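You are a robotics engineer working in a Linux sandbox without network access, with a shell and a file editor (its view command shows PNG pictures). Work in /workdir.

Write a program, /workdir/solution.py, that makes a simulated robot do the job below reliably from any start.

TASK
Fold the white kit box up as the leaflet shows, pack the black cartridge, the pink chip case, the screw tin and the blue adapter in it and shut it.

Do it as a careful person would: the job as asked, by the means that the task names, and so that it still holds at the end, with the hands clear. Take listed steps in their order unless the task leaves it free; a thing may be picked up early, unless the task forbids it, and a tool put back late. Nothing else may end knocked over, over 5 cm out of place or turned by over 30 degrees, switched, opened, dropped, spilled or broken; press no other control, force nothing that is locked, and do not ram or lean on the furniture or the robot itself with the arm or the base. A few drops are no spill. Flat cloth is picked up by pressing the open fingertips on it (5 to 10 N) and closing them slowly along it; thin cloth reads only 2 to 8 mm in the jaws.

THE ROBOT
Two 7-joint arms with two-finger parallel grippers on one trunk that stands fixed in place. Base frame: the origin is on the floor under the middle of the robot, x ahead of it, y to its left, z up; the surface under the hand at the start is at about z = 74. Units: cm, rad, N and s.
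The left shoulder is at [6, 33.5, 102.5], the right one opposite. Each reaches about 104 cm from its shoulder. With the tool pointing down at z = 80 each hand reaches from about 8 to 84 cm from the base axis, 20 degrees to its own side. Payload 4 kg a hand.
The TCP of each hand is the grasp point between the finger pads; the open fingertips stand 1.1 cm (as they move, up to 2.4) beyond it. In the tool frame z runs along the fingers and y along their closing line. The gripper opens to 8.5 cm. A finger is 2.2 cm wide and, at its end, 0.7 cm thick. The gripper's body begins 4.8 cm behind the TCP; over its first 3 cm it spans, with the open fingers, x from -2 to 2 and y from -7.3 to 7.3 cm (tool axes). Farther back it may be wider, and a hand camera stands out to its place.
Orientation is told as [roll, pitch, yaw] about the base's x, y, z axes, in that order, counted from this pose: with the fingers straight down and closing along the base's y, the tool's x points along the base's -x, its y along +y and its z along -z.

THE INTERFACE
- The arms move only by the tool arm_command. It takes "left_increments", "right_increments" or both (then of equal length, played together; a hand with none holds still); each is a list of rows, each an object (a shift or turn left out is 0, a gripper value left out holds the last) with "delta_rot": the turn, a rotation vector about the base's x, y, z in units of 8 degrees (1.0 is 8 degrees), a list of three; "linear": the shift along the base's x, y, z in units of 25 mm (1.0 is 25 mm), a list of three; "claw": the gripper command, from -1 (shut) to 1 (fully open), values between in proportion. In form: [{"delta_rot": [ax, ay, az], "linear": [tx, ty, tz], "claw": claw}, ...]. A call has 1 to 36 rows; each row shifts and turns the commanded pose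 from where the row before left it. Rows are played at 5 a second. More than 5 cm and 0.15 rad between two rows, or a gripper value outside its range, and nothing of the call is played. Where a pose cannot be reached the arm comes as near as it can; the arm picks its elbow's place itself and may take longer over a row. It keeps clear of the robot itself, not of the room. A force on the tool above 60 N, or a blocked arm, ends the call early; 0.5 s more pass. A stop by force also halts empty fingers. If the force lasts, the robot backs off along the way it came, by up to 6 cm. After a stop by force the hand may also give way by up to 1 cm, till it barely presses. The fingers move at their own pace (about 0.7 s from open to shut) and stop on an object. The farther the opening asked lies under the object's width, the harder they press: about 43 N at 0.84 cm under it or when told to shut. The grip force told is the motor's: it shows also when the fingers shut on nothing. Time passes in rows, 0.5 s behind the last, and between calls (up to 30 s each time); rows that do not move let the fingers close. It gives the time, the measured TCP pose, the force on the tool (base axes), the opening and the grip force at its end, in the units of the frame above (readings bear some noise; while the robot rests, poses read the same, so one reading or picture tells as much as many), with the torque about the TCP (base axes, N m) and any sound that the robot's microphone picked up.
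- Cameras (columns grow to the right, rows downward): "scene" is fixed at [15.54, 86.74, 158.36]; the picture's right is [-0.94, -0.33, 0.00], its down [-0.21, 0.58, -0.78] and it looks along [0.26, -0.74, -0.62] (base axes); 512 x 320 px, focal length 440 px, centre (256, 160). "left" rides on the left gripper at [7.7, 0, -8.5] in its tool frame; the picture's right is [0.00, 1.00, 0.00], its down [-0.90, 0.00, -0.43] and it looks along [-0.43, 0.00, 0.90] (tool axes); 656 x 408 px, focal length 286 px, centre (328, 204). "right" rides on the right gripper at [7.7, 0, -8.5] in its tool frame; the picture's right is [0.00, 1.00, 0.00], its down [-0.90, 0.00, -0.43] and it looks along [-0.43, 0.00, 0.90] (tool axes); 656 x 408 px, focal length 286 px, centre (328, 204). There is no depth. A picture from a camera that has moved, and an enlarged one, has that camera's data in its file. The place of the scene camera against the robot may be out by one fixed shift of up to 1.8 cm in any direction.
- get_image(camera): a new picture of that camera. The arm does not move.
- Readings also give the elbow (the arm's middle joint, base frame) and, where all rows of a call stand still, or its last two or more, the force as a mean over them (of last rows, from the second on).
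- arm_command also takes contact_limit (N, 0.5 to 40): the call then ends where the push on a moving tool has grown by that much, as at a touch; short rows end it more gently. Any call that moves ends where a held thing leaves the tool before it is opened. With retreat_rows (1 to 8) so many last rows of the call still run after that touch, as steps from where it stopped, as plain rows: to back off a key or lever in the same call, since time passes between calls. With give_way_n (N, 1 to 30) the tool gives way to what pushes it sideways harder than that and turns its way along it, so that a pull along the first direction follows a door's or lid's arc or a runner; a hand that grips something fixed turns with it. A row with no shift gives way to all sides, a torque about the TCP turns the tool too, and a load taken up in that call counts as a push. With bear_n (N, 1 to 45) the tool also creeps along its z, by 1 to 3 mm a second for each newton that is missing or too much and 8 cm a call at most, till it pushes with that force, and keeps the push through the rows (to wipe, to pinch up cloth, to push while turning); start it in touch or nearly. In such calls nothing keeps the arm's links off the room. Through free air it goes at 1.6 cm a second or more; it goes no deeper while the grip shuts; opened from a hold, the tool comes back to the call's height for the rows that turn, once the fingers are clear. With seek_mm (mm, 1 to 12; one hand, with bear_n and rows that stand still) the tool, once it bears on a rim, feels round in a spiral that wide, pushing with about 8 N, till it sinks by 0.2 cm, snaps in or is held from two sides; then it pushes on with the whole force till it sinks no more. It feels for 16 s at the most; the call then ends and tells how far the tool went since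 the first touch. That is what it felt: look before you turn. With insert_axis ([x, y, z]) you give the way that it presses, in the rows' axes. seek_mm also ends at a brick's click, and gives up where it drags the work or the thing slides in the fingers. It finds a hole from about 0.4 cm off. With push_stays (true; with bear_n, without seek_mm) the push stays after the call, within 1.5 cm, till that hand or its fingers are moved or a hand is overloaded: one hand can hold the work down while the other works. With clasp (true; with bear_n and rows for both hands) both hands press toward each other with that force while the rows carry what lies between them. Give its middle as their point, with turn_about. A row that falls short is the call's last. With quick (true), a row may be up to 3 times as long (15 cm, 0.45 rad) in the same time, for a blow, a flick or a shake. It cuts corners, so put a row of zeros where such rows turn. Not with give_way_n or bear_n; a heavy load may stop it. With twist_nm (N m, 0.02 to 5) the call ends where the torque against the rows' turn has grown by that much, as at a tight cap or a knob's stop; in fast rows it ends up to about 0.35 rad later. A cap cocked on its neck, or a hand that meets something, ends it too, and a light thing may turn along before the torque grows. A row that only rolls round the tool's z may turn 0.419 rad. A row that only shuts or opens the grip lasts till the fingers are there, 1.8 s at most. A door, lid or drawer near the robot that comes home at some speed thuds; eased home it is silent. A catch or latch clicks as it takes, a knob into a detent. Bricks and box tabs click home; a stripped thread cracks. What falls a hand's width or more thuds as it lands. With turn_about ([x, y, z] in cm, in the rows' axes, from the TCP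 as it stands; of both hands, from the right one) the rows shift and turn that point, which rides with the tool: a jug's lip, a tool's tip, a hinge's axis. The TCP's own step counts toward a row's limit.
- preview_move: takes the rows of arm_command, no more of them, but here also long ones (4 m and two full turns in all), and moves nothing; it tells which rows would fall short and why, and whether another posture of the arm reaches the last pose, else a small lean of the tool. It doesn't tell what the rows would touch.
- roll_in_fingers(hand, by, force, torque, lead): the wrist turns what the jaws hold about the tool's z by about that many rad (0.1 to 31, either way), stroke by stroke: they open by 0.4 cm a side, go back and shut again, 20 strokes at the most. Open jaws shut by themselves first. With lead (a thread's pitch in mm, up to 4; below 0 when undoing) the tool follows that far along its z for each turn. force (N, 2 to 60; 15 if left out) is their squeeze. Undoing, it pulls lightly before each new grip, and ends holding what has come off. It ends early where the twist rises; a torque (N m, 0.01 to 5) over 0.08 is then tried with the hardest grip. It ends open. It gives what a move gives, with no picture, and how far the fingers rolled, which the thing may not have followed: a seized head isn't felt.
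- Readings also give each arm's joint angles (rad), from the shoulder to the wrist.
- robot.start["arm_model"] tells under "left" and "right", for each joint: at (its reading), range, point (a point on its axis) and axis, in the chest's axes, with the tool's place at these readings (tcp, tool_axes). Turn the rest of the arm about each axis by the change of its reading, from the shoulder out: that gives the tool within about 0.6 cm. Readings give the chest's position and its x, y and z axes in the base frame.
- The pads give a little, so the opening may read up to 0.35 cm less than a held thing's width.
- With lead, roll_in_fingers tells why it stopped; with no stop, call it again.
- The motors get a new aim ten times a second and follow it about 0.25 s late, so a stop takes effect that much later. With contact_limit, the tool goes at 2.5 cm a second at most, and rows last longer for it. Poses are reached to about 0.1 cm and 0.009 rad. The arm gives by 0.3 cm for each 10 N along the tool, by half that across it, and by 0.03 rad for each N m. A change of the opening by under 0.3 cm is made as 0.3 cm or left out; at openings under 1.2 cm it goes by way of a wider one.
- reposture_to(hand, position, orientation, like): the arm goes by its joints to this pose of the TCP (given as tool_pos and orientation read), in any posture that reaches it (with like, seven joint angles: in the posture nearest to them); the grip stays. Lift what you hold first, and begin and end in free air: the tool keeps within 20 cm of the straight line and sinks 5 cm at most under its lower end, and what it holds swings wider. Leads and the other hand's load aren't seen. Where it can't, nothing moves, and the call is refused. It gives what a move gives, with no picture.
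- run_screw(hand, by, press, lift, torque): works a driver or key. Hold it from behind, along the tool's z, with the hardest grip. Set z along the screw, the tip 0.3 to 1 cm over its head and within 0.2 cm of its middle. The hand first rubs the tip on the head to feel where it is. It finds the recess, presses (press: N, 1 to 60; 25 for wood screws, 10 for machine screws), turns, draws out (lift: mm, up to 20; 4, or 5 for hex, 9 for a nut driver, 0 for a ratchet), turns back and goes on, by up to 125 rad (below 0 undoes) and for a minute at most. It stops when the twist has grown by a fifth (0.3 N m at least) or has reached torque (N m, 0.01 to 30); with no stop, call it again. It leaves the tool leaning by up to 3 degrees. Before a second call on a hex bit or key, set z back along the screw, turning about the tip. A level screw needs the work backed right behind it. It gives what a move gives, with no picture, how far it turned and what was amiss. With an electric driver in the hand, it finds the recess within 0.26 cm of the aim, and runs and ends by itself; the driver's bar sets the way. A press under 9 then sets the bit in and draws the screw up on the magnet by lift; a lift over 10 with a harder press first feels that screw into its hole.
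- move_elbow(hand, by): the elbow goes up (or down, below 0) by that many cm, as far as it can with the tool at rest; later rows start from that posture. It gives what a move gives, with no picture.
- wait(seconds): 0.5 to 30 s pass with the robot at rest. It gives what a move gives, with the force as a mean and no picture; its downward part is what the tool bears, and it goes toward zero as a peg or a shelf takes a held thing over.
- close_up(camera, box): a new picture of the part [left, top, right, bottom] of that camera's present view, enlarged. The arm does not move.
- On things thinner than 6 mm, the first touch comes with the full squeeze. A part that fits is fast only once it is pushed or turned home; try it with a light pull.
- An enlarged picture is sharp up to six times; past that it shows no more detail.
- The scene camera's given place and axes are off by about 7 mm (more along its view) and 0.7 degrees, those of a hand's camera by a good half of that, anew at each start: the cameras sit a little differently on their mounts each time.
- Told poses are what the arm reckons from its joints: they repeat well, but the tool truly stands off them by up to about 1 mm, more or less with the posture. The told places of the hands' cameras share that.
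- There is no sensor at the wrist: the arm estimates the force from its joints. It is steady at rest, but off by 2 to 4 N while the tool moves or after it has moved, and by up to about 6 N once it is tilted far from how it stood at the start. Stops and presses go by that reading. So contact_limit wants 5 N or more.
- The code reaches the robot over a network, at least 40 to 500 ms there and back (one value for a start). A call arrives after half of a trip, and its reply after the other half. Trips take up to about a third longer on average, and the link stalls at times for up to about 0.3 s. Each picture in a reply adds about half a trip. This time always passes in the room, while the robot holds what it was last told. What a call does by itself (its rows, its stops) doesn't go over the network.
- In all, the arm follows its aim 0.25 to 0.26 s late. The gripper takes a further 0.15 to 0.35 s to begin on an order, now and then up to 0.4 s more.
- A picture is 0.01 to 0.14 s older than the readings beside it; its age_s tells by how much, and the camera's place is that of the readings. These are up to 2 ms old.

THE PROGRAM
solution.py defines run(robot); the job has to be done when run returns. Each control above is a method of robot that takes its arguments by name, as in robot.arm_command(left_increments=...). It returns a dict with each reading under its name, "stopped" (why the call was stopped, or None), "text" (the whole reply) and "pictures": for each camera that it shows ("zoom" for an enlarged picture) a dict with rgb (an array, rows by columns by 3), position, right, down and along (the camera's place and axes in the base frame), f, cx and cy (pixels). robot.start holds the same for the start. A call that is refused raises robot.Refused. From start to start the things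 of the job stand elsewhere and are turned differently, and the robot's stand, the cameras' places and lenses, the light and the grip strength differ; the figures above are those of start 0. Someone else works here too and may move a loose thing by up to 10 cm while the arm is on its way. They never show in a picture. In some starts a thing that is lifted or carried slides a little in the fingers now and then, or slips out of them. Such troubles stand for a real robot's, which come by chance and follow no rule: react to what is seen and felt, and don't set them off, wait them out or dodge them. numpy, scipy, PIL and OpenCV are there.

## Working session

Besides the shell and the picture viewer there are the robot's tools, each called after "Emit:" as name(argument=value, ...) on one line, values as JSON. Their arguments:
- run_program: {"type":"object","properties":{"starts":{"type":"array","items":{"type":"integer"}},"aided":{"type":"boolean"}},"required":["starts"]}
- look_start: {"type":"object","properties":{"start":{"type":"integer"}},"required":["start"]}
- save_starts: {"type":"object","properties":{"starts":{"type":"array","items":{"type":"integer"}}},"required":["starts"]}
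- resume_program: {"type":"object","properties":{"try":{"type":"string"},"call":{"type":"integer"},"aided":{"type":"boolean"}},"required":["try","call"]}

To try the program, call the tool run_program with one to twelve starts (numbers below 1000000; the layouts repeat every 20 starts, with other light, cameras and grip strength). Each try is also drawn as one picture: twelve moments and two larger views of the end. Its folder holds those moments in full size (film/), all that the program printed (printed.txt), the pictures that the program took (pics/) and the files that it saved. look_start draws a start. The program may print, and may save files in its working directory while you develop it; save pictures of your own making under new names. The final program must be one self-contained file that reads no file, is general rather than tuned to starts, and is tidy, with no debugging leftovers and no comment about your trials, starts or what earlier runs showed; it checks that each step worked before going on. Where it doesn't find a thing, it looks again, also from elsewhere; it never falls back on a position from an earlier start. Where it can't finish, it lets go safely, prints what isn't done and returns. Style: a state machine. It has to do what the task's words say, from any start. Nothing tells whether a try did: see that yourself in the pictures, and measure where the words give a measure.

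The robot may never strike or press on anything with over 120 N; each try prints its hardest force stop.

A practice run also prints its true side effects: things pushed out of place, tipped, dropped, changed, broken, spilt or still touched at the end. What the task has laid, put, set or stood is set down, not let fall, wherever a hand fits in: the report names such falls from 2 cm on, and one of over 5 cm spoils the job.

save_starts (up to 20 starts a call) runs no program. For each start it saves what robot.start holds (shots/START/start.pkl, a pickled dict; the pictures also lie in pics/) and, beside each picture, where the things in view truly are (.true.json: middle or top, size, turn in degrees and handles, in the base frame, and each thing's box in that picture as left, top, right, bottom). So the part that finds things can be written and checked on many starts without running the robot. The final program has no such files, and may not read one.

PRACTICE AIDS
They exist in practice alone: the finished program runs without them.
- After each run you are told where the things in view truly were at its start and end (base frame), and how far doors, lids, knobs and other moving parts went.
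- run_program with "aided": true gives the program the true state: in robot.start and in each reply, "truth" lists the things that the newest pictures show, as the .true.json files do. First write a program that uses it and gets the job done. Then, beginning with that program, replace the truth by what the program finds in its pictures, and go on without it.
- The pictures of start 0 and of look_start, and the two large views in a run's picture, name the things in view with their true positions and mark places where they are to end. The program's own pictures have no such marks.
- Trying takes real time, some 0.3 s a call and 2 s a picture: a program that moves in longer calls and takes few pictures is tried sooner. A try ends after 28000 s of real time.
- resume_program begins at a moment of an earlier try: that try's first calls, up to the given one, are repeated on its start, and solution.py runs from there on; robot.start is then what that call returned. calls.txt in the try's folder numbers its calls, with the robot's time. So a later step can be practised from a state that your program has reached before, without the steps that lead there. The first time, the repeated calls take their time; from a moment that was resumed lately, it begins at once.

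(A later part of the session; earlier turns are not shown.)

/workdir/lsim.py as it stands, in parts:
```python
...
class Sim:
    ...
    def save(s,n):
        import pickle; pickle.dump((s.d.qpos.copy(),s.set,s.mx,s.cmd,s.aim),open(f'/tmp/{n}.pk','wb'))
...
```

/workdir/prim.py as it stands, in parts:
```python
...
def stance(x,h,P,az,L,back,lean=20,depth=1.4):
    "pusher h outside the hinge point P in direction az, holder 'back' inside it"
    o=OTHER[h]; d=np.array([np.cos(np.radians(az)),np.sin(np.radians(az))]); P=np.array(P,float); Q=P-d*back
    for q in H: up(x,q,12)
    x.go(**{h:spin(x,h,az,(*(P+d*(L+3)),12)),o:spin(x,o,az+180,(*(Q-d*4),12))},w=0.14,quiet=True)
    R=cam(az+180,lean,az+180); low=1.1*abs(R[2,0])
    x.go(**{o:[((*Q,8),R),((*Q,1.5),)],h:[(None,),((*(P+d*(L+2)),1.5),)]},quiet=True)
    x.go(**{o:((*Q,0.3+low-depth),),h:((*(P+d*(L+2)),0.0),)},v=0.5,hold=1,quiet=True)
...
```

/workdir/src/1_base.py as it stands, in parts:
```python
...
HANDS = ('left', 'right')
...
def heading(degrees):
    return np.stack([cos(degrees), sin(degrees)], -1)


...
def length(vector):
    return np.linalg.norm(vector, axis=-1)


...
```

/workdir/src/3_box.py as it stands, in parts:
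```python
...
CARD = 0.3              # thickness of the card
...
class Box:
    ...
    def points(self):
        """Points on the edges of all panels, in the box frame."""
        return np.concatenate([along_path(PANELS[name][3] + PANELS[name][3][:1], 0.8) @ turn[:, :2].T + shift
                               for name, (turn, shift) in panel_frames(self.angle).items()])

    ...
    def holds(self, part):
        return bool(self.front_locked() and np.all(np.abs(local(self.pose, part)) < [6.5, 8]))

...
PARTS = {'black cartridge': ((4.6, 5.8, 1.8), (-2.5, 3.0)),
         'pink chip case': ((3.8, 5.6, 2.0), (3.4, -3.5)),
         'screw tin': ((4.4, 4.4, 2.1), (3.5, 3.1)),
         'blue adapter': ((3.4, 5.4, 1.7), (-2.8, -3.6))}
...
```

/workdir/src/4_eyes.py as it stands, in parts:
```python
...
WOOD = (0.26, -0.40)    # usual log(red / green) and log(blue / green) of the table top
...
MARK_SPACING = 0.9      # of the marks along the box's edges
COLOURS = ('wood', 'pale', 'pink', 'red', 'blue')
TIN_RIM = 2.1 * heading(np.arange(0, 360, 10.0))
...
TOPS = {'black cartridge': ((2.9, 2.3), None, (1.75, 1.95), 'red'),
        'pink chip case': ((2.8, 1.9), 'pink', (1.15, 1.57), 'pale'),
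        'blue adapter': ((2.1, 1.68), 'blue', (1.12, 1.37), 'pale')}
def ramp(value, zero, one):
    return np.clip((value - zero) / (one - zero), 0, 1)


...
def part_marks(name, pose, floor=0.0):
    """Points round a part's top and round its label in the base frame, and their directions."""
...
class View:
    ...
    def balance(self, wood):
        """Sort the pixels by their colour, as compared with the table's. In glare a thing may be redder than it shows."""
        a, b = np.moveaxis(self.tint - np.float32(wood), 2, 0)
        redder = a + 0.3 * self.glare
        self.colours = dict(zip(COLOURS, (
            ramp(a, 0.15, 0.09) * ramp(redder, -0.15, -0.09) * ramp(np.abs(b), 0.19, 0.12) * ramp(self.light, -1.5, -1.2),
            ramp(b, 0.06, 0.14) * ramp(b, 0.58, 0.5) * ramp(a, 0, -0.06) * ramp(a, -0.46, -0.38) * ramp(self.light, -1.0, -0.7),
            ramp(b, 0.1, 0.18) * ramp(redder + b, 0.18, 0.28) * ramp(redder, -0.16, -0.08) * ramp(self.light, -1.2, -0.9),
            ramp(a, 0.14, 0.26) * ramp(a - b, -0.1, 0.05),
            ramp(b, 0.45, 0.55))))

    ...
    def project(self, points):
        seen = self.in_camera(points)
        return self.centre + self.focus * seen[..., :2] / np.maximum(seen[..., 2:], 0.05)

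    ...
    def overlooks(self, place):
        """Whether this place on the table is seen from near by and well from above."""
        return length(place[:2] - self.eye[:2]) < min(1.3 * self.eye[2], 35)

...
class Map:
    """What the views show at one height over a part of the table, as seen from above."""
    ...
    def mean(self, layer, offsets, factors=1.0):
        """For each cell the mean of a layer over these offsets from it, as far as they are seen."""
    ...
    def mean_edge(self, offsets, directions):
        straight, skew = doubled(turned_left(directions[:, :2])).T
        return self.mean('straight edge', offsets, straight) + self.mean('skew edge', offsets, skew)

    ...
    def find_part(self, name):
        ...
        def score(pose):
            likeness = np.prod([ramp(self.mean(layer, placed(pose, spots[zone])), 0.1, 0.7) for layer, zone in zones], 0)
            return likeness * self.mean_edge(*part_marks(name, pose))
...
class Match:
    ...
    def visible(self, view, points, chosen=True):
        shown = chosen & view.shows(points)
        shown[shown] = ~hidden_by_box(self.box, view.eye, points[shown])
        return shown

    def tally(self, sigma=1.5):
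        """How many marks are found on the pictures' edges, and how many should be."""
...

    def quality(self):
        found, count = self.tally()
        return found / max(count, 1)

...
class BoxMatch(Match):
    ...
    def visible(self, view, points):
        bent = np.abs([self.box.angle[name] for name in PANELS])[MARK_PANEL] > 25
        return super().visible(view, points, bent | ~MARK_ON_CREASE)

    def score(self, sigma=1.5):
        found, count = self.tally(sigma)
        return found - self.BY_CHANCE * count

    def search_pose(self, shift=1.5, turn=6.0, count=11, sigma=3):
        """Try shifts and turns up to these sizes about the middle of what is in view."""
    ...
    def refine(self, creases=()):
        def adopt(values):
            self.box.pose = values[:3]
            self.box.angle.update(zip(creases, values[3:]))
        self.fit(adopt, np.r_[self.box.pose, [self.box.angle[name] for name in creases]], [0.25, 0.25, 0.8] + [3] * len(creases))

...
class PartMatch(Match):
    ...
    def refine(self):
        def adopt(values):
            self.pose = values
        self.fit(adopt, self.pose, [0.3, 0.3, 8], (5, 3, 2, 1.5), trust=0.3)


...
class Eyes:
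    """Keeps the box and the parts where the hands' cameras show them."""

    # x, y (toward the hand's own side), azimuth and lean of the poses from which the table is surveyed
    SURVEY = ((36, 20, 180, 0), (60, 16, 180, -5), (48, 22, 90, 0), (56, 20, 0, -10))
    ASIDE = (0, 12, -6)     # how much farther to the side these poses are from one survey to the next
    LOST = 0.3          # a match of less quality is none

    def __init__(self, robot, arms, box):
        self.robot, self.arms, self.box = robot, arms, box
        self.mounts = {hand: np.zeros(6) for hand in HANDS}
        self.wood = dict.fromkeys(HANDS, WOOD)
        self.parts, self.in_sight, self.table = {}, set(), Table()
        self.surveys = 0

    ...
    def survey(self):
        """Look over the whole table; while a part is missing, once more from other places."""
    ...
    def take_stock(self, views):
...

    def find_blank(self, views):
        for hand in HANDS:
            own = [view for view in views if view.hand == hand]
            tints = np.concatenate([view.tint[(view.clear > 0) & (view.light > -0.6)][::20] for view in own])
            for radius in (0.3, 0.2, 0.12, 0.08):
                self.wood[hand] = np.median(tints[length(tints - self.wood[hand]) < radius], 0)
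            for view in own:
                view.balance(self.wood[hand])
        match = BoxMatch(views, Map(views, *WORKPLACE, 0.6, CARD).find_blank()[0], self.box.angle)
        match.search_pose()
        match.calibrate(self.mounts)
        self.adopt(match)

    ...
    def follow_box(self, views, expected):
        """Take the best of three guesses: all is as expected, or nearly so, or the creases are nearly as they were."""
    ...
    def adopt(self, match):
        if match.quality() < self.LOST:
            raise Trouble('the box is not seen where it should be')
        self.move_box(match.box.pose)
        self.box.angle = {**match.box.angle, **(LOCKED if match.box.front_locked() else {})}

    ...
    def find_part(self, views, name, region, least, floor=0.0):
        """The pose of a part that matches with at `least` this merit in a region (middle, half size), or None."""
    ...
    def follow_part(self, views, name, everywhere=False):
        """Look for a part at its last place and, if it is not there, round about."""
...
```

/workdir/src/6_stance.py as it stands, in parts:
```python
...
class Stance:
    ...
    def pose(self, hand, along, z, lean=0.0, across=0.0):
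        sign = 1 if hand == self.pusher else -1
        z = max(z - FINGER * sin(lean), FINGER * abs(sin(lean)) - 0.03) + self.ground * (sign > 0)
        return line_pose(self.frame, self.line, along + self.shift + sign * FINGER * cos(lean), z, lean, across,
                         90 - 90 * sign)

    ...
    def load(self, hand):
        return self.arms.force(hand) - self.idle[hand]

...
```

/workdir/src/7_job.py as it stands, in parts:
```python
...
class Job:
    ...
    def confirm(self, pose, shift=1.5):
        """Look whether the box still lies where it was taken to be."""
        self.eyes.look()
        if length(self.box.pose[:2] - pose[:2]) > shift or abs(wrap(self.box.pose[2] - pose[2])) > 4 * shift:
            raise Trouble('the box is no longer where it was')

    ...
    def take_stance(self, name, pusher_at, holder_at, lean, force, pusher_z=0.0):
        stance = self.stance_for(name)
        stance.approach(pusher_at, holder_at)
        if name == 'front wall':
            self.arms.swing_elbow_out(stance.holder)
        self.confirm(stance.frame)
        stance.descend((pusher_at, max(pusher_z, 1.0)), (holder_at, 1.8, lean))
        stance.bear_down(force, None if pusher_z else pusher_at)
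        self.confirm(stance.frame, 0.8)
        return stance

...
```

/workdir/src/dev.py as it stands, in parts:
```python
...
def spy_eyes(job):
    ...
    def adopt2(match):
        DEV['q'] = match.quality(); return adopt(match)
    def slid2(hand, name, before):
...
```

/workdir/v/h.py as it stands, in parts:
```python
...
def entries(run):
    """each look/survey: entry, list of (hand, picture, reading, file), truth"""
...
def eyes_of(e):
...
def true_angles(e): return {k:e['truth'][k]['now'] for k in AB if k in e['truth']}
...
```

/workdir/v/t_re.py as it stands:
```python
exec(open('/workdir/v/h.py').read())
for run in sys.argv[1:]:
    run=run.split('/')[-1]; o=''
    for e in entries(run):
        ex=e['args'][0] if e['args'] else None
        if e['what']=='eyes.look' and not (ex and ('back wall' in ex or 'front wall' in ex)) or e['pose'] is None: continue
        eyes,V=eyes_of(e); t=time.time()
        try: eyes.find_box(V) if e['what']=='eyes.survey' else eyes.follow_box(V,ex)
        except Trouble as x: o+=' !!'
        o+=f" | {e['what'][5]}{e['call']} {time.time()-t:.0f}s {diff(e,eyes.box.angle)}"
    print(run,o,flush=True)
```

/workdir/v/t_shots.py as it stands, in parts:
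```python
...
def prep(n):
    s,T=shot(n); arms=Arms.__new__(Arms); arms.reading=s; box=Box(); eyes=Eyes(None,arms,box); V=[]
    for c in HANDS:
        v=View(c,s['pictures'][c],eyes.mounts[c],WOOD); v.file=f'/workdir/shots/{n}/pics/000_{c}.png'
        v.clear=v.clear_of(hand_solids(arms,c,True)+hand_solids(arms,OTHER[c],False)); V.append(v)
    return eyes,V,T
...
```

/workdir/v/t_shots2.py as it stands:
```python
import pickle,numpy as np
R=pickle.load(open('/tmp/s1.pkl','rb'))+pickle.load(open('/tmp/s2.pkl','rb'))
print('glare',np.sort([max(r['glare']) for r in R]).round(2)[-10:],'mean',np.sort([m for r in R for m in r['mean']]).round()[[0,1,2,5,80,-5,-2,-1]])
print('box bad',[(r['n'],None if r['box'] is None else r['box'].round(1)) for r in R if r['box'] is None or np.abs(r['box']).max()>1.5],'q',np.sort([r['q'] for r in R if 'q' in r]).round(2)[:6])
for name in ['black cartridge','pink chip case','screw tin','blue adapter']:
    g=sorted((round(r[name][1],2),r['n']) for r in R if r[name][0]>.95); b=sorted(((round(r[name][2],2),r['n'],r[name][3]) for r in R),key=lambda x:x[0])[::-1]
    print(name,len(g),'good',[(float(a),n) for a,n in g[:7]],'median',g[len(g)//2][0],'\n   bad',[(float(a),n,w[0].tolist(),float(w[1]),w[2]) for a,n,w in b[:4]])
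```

View /workdir/v/a.png

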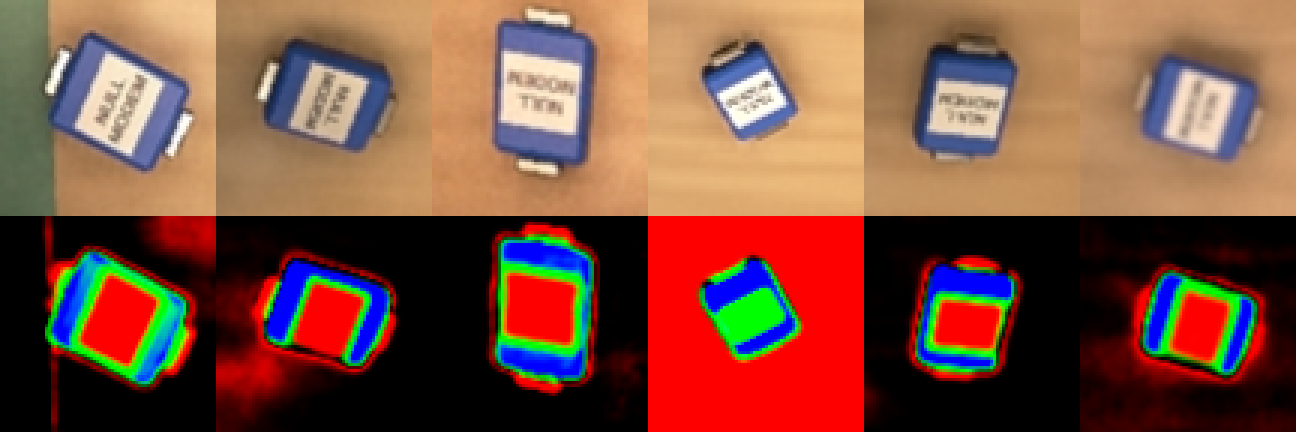

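```bash
cd /workdir; python3 - <<'E'
p='src/4_eyes.py'; s=open(p).read()
a=s.index("    def find_blank(self, views):"); b=s.index("        match = BoxMatch(views, Map(")
s=s[:a]+'''    def learn_wood(self, views):
        """The table's colour as each camera shows it: the warmest of the colours that cover much of the pictures."""
        for hand in HANDS:
            own = [view for view in views if view.hand == hand]
            tints = np.concatenate([view.tint[(view.clear > 0) & (view.light > -0.6)][::20] for view in own])
            tints = tints[length(tints - WOOD) < 0.4]
            warmth = tints[:, 0] - tints[:, 1]
            self.wood[hand] = np.median(tints[warmth >= np.percentile(warmth, 60)], 0)
            for radius in (0.15, 0.12, 0.08):
                self.wood[hand] = np.median(tints[length(tints - self.wood[hand]) < radius], 0)
            for view in own:
                view.balance(self.wood[hand])

    def find_blank(self, views):
        self.learn_wood(views)
'''+s[b:]
open(p,'w').write(s)
E
cp /tmp/s1.pkl /tmp/s1o.pkl; cp /tmp/s2.pkl /tmp/s2o.pkl
(python3 v/t_shots.py /tmp/s1.pkl $(seq 0 19) $(seq 1000 1019) & python3 v/t_shots.py /tmp/s2.pkl $(seq 1020 1059); wait); python3 v/t_shots2.py | cut -c1-330
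python3 - <<'E'
import pickle,numpy as np
for tag in ('o',''):
    R=pickle.load(open(f'/tmp/s1{tag}.pkl','rb'))+pickle.load(open(f'/tmp/s2{tag}.pkl','rb'))
    W=np.array([r['wood'][h] for r in R for h in ('left','right')]); print(np.percentile(W,[0,2,10,50,90,98,100],axis=0).T.round(2))
E
```

```text
glare [0.35 0.35 0.36 0.37 0.39 0.45 0.46 0.49 0.49 0.62] mean [111. 120. 123. 129. 156. 179. 185. 197.]
box bad [] q [0.66 0.66 0.78 0.81 0.81 0.82]
black cartridge 68 good [(0.0, '1049'), (0.0, '12'), (0.45, '1047'), (0.47, '1044'), (0.48, '1004'), (0.49, '1048'), (0.5, '4')] median 0.61 
   bad [(0.72, '1049', [36.0, 14.0], 0.7699999809265137, ['black cartridge']), (0.45, '12', [67.0, 25.0], 0.6800000071525574, ['black cartridge']), (0.23, '1036', [35.0, 12.0], 0.33000001311302185, ['black cartridge']), (0.2, '1058', [67.0, 17.0], 0.1899999976158142, ['black cartridge'])]
pink chip case 65 good [(0.49, '11'), (0.5, '12'), (0.55, '1013'), (0.55, '1049'), (0.58, '15'), (0.59, '1014'), (0.6, '1033')] median 0.68 
   bad [(0.22, '1050', [36.0, -35.0], 0.41999998688697815, ['screw tin']), (0.22, '13', [36.0, -34.0], 0.4099999964237213, ['screw tin']), (0.2, '1053', [36.0, -34.0], 0.3400000035762787, ['screw tin']), (0.19, '1058', [34.0, -11.0], 0.27000001072883606, [])]
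screw tin 64 good [(0.0, '1001'), (0.0, '1004'), (0.0, '1007'), (0.0, '1010'), (0.0, '1015'), (0.0, '1016'), (0.0, '1017')] median 0.78 
   bad [(0.81, '1035', [50.0, -42.0], 0.8899999856948853, []), (0.79, '6', [50.0, -42.0], 0.8700000047683716, []), (0.78, '5', [51.0, -42.0], 0.8899999856948853, []), (0.75, '1013', [50.0, -47.0], 0.8600000143051147, [])]
blue adapter 66 good [(0.28, '12'), (0.44, '1035'), (0.44, '1054'), (0.44, '14'), (0.45, '1039'), (0.46, '1003'), (0.46, '1015')] median 0.59 
   bad [(0.18, '1007', [78.0, 54.0], 0.18000000715255737, []), (0.15, '1021', [72.0, 57.0], 0.18000000715255737, []), (0.14, '1054', [72.0, 49.0], 0.20000000298023224, []), (0.14, '1028', [74.0, 47.0], 0.10999999940395355, [])]
[[ 0.11  0.13  0.18  0.27  0.31  0.34  0.35]
 [-0.47 -0.45 -0.43 -0.39 -0.22 -0.18 -0.16]]
[[ 0.19  0.22  0.24  0.28  0.31  0.35  0.36]
 [-0.47 -0.45 -0.43 -0.4  -0.37 -0.35 -0.33]]
```

```bash
cd /workdir; cat > /tmp/t.py <<'E'
__name__='x'; exec(open('/workdir/v/t_shots.py').read())
R=pickle.load(open('/tmp/s1.pkl','rb'))+pickle.load(open('/tmp/s2.pkl','rb')); name='screw tin'
N=[r['n'] for r in R if r[name][0]>.95 and r[name][1]<.45]; print(N)
ims=[]
for n in N[:12]:
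    eyes,V,T=prep(n); eyes.find_blank(V); t=T[name]; true=np.r_[t['centre'][:2],0]
    M=Map(V,true[:2],(5,5),.2,2.1); pose,s=M.find_part(name)[0]; m=PartMatch(V,eyes.box,name,pose,0); m.refine()
    v=min(V,key=lambda v:length(v.eye[:2]-true[:2])); c=v.project(np.r_[true[:2],2.1]); im=np.array(Image.open(v.file).convert('RGB'))
    ring = heading(np.arange(0, 360, 10.0)); k=tuple(np.round((m.pose[:2]-M.points[0,0])/.2).astype(int).clip(0,49))
    print(n,round(s,2),round(m.quality(),2),(m.pose-true).round(1)[:2],[round(float(x[k]),2) for x in (M.mean('busy',.5*ring),sum(M.mean(c_,1.8*ring) for c_ in ('pink','red','blue')),M.mean('busy',3.2*ring),M.mean('wood',3.4*ring),M.mean_edge(*part_marks(name,np.zeros(3))))])
    cr=lambda a: cv2.resize(cv2.getRectSubPix(a,(72,72),tuple(c)),None,fx=3,fy=3,interpolation=cv2.INTER_NEAREST)
    ims.append(cr(im))
while len(ims)<12: ims.append(ims[0]*0)
Image.fromarray(np.vstack([np.hstack(ims[:6]),np.hstack(ims[6:])])).save('v/a.png')
E
python3 /tmp/t.py
```

```text
['7', '8', '12', '13', '1001', '1004', '1007', '1010', '1015', '1016', '1017', '1020', '1022', '1024', '1042', '1048', '1050', '1053', '1054', '1056']
7 0.39 0.2 [0.5 1.1] [0.75, 0.21, 0.4, 0.92, 0.39]
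8 0.36 0.18 [ 0.8 -1.1] [0.67, 0.26, 0.36, 0.94, 0.45]
12 0.42 0.23 [-0.7  0.6] [0.72, 0.22, 0.54, 0.99, 0.49]
13 0.27 0.09 [1.  0.5] [0.79, 0.27, 0.25, 0.98, 0.34]
1001 0.39 0.4 [-0.2 -0.8] [0.48, 0.47, 0.29, 1.0, 0.76]
1004 0.47 0.19 [ 1.2 -0.3] [0.79, 0.2, 0.35, 1.0, 0.48]
1007 0.43 0.84 [ 0.2 -0.3] [0.73, 0.63, 0.25, 0.99, 0.89]
1010 0.18 0.2 [-1.  -1.3] [0.81, 0.23, 0.56, 0.35, 0.16]
1015 0.42 0.54 [-0.1 -0.2] [0.7, 0.5, 0.15, 1.0, 0.9]
1016 0.34 0.22 [0.2 1.2] [0.55, 0.2, 0.43, 0.89, 0.28]
1017 0.42 0.1 [-0.2 -1.2] [0.65, 0.2, 0.32, 1.0, 0.42]
1020 0.38 0.24 [-0.8  0.1] [0.69, 0.33, 0.38, 1.0, 0.51]
```

View /workdir/v/a.png

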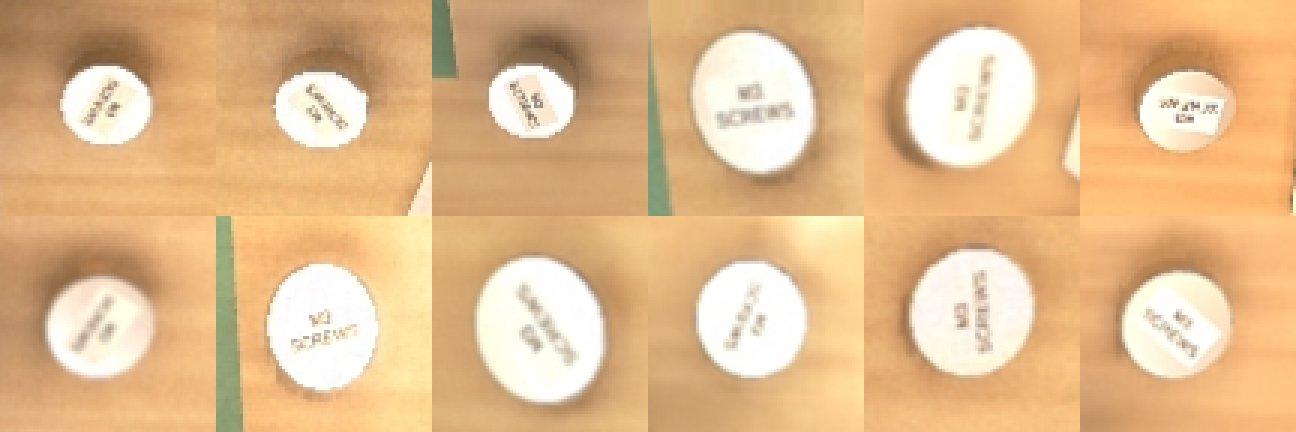

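```bash
cd /workdir; python3 - <<'E'
p='src/4_eyes.py'; s=open(p).read()
s=s.replace("COLOURS = ('wood', 'pale', 'pink', 'red', 'blue')","COLOURS = ('wood', 'pale', 'pink', 'maybe pink', 'red', 'blue')")
s=s.replace("'pink chip case': ((2.8, 1.9), 'pink',","'pink chip case': ((2.8, 1.9), 'maybe pink',")
s=s.replace('''        redder = a + 0.3 * self.glare
''','''        redder = a + 0.3 * self.glare
        pinks = [ramp(b, 0.1, 0.18) * ramp(r + b, 0.18, 0.28) * ramp(r, -0.16, -0.08) * ramp(self.light, -1.2, -0.9)
                 for r in (a, redder)]
''')
s=s.replace('''            ramp(b, 0.1, 0.18) * ramp(redder + b, 0.18, 0.28) * ramp(redder, -0.16, -0.08) * ramp(self.light, -1.2, -0.9),
            ramp(a, 0.14, 0.26) * ramp(a - b, -0.1, 0.05),
            ramp(b, 0.45, 0.55))))''','''            *pinks, ramp(a, 0.14, 0.26) * ramp(a - b, -0.1, 0.05), ramp(b, 0.45, 0.55))))''')
open(p,'w').write(s)
E
(python3 v/t_shots.py /tmp/s1.pkl $(seq 0 19) $(seq 1000 1019) & python3 v/t_shots.py /tmp/s2.pkl $(seq 1020 1059); wait); python3 v/t_shots2.py | cut -c1-200 | grep -v "   bad"
cat > v/t_parts.py <<'E'
"""replay all looks and surveys: are the parts found, and where"""
exec(open('/workdir/v/h.py').read())
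for run in sys.argv[1:]:
    run=run.split('/')[-1]; o=''; low={}
    for e in entries(run):
        eyes,V=eyes_of(e); merits={}
        if e['what']=='eyes.survey': eyes.take_stock(V); table=eyes.table
        else:
            ex=e['args'][0] if e['args'] else {}
            eyes.table=table; eyes.box.angle.update({k:v for k,v in true_angles(e).items() if k in (ex or {})})
            try: eyes.follow_box(V,{})
            except Trouble: o+=f" {e['call']}:LOST"
            for name in list(eyes.parts): eyes.follow_part(V,name)
        for n in PARTS:
            t=e['truth'].get(n)
            if n in eyes.in_sight and length(eyes.parts[n][:2]-t['centre'][:2])>.6: o+=f" {e['call']}:{n[:3]} off {length(eyes.parts[n][:2]-t['centre'][:2]):.1f}"
            if n not in eyes.in_sight and (e['what']=='eyes.survey' or n in eyes.parts and any(v.overlooks(eyes.parts[n]) and PartMatch(V,eyes.box,n,eyes.parts[n],0).visible(v,part_marks(n,eyes.parts[n],CARD*eyes.box.holds(eyes.parts[n]))[0]).mean()>.9 for v in V)): o+=f" {e['call']}:{n[:3]} missed"
    print(run,o,flush=True)
E
(python3 v/t_parts.py 052_start20 052_start22 053_start28 053_start35 053_start26 > /tmp/o1 2>&1 & python3 v/t_parts.py 053_start33 053_start39 053_start36 053_start37 053_start38 >/tmp/o2 2>&1; wait); cat /tmp/o1 /tmp/o2
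```

```text
glare [0.35 0.35 0.36 0.37 0.39 0.45 0.46 0.49 0.49 0.62] mean [111. 120. 123. 129. 156. 179. 185. 197.]
box bad [] q [0.66 0.66 0.78 0.81 0.81 0.82]
black cartridge 68 good [(0.0, '1049'), (0.0, '12'), (0.45, '1047'), (0.47, '1044'), (0.48, '1004'), (0.49, '1048'), (0.5, '4')] median 0.61 
pink chip case 65 good [(0.49, '11'), (0.5, '12'), (0.55, '1013'), (0.55, '1049'), (0.58, '15'), (0.59, '1014'), (0.6, '1033')] median 0.68 
screw tin 64 good [(0.58, '1049'), (0.65, '1026'), (0.72, '1029'), (0.73, '1020'), (0.74, '1023'), (0.75, '1005'), (0.75, '1054')] median 0.9 
blue adapter 66 good [(0.28, '12'), (0.44, '1035'), (0.44, '1054'), (0.44, '14'), (0.45, '1039'), (0.46, '1003'), (0.46, '1015')] median 0.59 
Still running in the background as job /tmp/bash_jobs.1000/e75014d914ee (pid 8874).
```

```bash
cat /tmp/o1 /tmp/o2
```

```text
052_start20  18:blu missed
052_start22  34:blu off 0.6 50:blu off 0.6 53:blu off 0.6 335:scr missed
053_start28 
053_start35 
053_start26 
053_start33  227:blu missed
053_start39 
053_start36 
053_start37  319:scr missed
053_start38 
```

```bash
cd /workdir; cat > /tmp/t.py <<'E'
exec(open('/workdir/v/h.py').read())
rng=np.random.default_rng(0); out=[]
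for run in sys.argv[2:]:
    for e in entries(run):
        if e['what']!='eyes.look' or e['args'] and e['args'][0]: continue
        eyes,V=eyes_of(e); z=min(v.eye[2] for v in V)
        if e['state'] in('pack a part','move a part aside') and rng.random()<.6: continue
        def q(pose):
            ms=[]
            for moved in (0,1):
                m=BoxMatch(V,pose,eyes.box.angle)
                if moved: m.search_pose()
                m.refine([]); m.refine([]); ms.append((m.score()-3*moved,m))
            m=max(ms,key=lambda p:p[0])[1]; f,c=m.tally(3)
            return m.quality(),f/max(c,1),c,length(m.box.pose[:2]-pose[:2]),abs(m.box.pose[2]-pose[2])
        good=q(eyes.box.pose); bad=q(eyes.box.pose+np.r_[rng.uniform(3,10)*heading(rng.uniform(0,360)),rng.uniform(-15,15)])
        out.append((run,e['call'],e['state'],z,good,bad))
pickle.dump(out,open(sys.argv[1],'wb'))
E
(python3 /tmp/t.py /tmp/q1.pkl 052_start20 052_start22 053_start28 053_start35 053_start26 & python3 /tmp/t.py /tmp/q2.pkl 053_start33 053_start39 053_start36 053_start37 053_start38; wait)
python3 - <<'E'
import pickle,numpy as np
R=pickle.load(open('/tmp/q1.pkl','rb'))+pickle.load(open('/tmp/q2.pkl','rb'))
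for st in sorted({r[2] for r in R}):
  for low in (0,1):
    S=[r for r in R if r[2]==st and (r[3]<18)==low and r[4][2]>25]
    if S:
        G=np.array([r[4] for r in S]); B=np.array([r[5] for r in S]); B2=B[(B[:,3]<.8)&(B[:,4]<3.2)]
        print(f'{st[:14]:14} low={low} n={len(S):3} good min {G[:,0].min():.2f} {G[:,1].min():.2f} shift max {G[:,3].max():.2f} {G[:,4].max():.1f} | bad max {B[:,0].max():.2f} {B[:,1].max():.2f}; unshifted', len(B2), B2[:,:2].max(0).round(2) if len(B2) else '')
E
```

```text
fold a side    low=0 n= 20 good min 0.58 0.74 shift max 0.17 0.2 | bad max 0.23 0.37; unshifted 3 [0.06 0.1 ]
fold a side    low=1 n= 20 good min 0.45 0.63 shift max 0.25 0.9 | bad max 0.37 0.49; unshifted 9 [0.37 0.49]
fold a wing    low=0 n= 20 good min 0.58 0.77 shift max 0.41 0.3 | bad max 0.28 0.40; unshifted 3 [0.22 0.3 ]
fold a wing    low=1 n= 20 good min 0.45 0.65 shift max 0.35 1.2 | bad max 0.24 0.36; unshifted 10 [0.21 0.23]
fold ears      low=0 n= 20 good min 0.57 0.73 shift max 0.28 0.3 | bad max 0.30 0.43; unshifted 3 [0.14 0.24]
fold ears      low=1 n= 20 good min 0.45 0.68 shift max 0.10 0.3 | bad max 0.23 0.37; unshifted 5 [0.23 0.37]
fold the flap  low=0 n= 10 good min 0.64 0.82 shift max 0.14 0.2 | bad max 0.29 0.42; unshifted 3 [0.03 0.04]
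fold the flap  low=1 n= 10 good min 0.39 0.64 shift max 0.07 0.2 | bad max 0.22 0.35; unshifted 5 [0.14 0.17]
move a part as low=1 n=  4 good min 0.58 0.78 shift max 0.10 0.1 | bad max 0.09 0.15; unshifted 2 [0.04 0.05]
pack a part    low=0 n= 20 good min 0.64 0.80 shift max 0.28 0.2 | bad max 0.34 0.48; unshifted 1 [0.1  0.14]
pack a part    low=1 n= 67 good min 0.44 0.63 shift max 0.40 2.3 | bad max 0.53 0.74; unshifted 21 [0.27 0.32]
raise the lid  low=0 n=  9 good min 0.61 0.80 shift max 0.14 0.5 | bad max 0.25 0.40; unshifted 0 
roll the front low=0 n= 15 good min 0.54 0.75 shift max 0.29 0.4 | bad max 0.33 0.40; unshifted 2 [0.04 0.05]
roll the front low=1 n= 15 good min 0.31 0.50 shift max 0.51 1.3 | bad max 0.16 0.26; unshifted 8 [0.07 0.13]
shut the lid   low=0 n=  9 good min 0.71 0.82 shift max 0.22 0.1 | bad max 0.39 0.56; unshifted 2 [0.17 0.24]
shut the lid   low=1 n= 18 good min 0.42 0.70 shift max 0.68 1.1 | bad max 0.31 0.45; unshifted 5 [0.24 0.36]
slide the box  low=0 n= 30 good min 0.46 0.65 shift max 0.27 0.4 | bad max 0.51 0.70; unshifted 3 [0.06 0.1 ]
```

```bash
cd /workdir; python3 - <<'E'
p='src/4_eyes.py'; s=open(p).read()
s=s.replace('''    def quality(self):
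        found, count = self.tally()''','''    def quality(self, sigma=1.5):
        found, count = self.tally(sigma)''')
s=s.replace("LOST = 0.3          #","LOST = 0.4          #").replace("if match.quality() < self.LOST:","if match.quality(3) < self.LOST:")
open(p,'w').write(s)
p='src/7_job.py'; s=open(p).read()
s=s.replace("self.confirm(stance.frame, 0.8)","self.confirm(stance.frame, 1.0)")
open(p,'w').write(s)
p='src/dev.py'; s=open(p).read()
s=s.replace("DEV['q'] = match.quality();","DEV['q'] = match.quality(3);")
open(p,'w').write(s)
E
V=0 ./build dev
```

```text
(no output)
```

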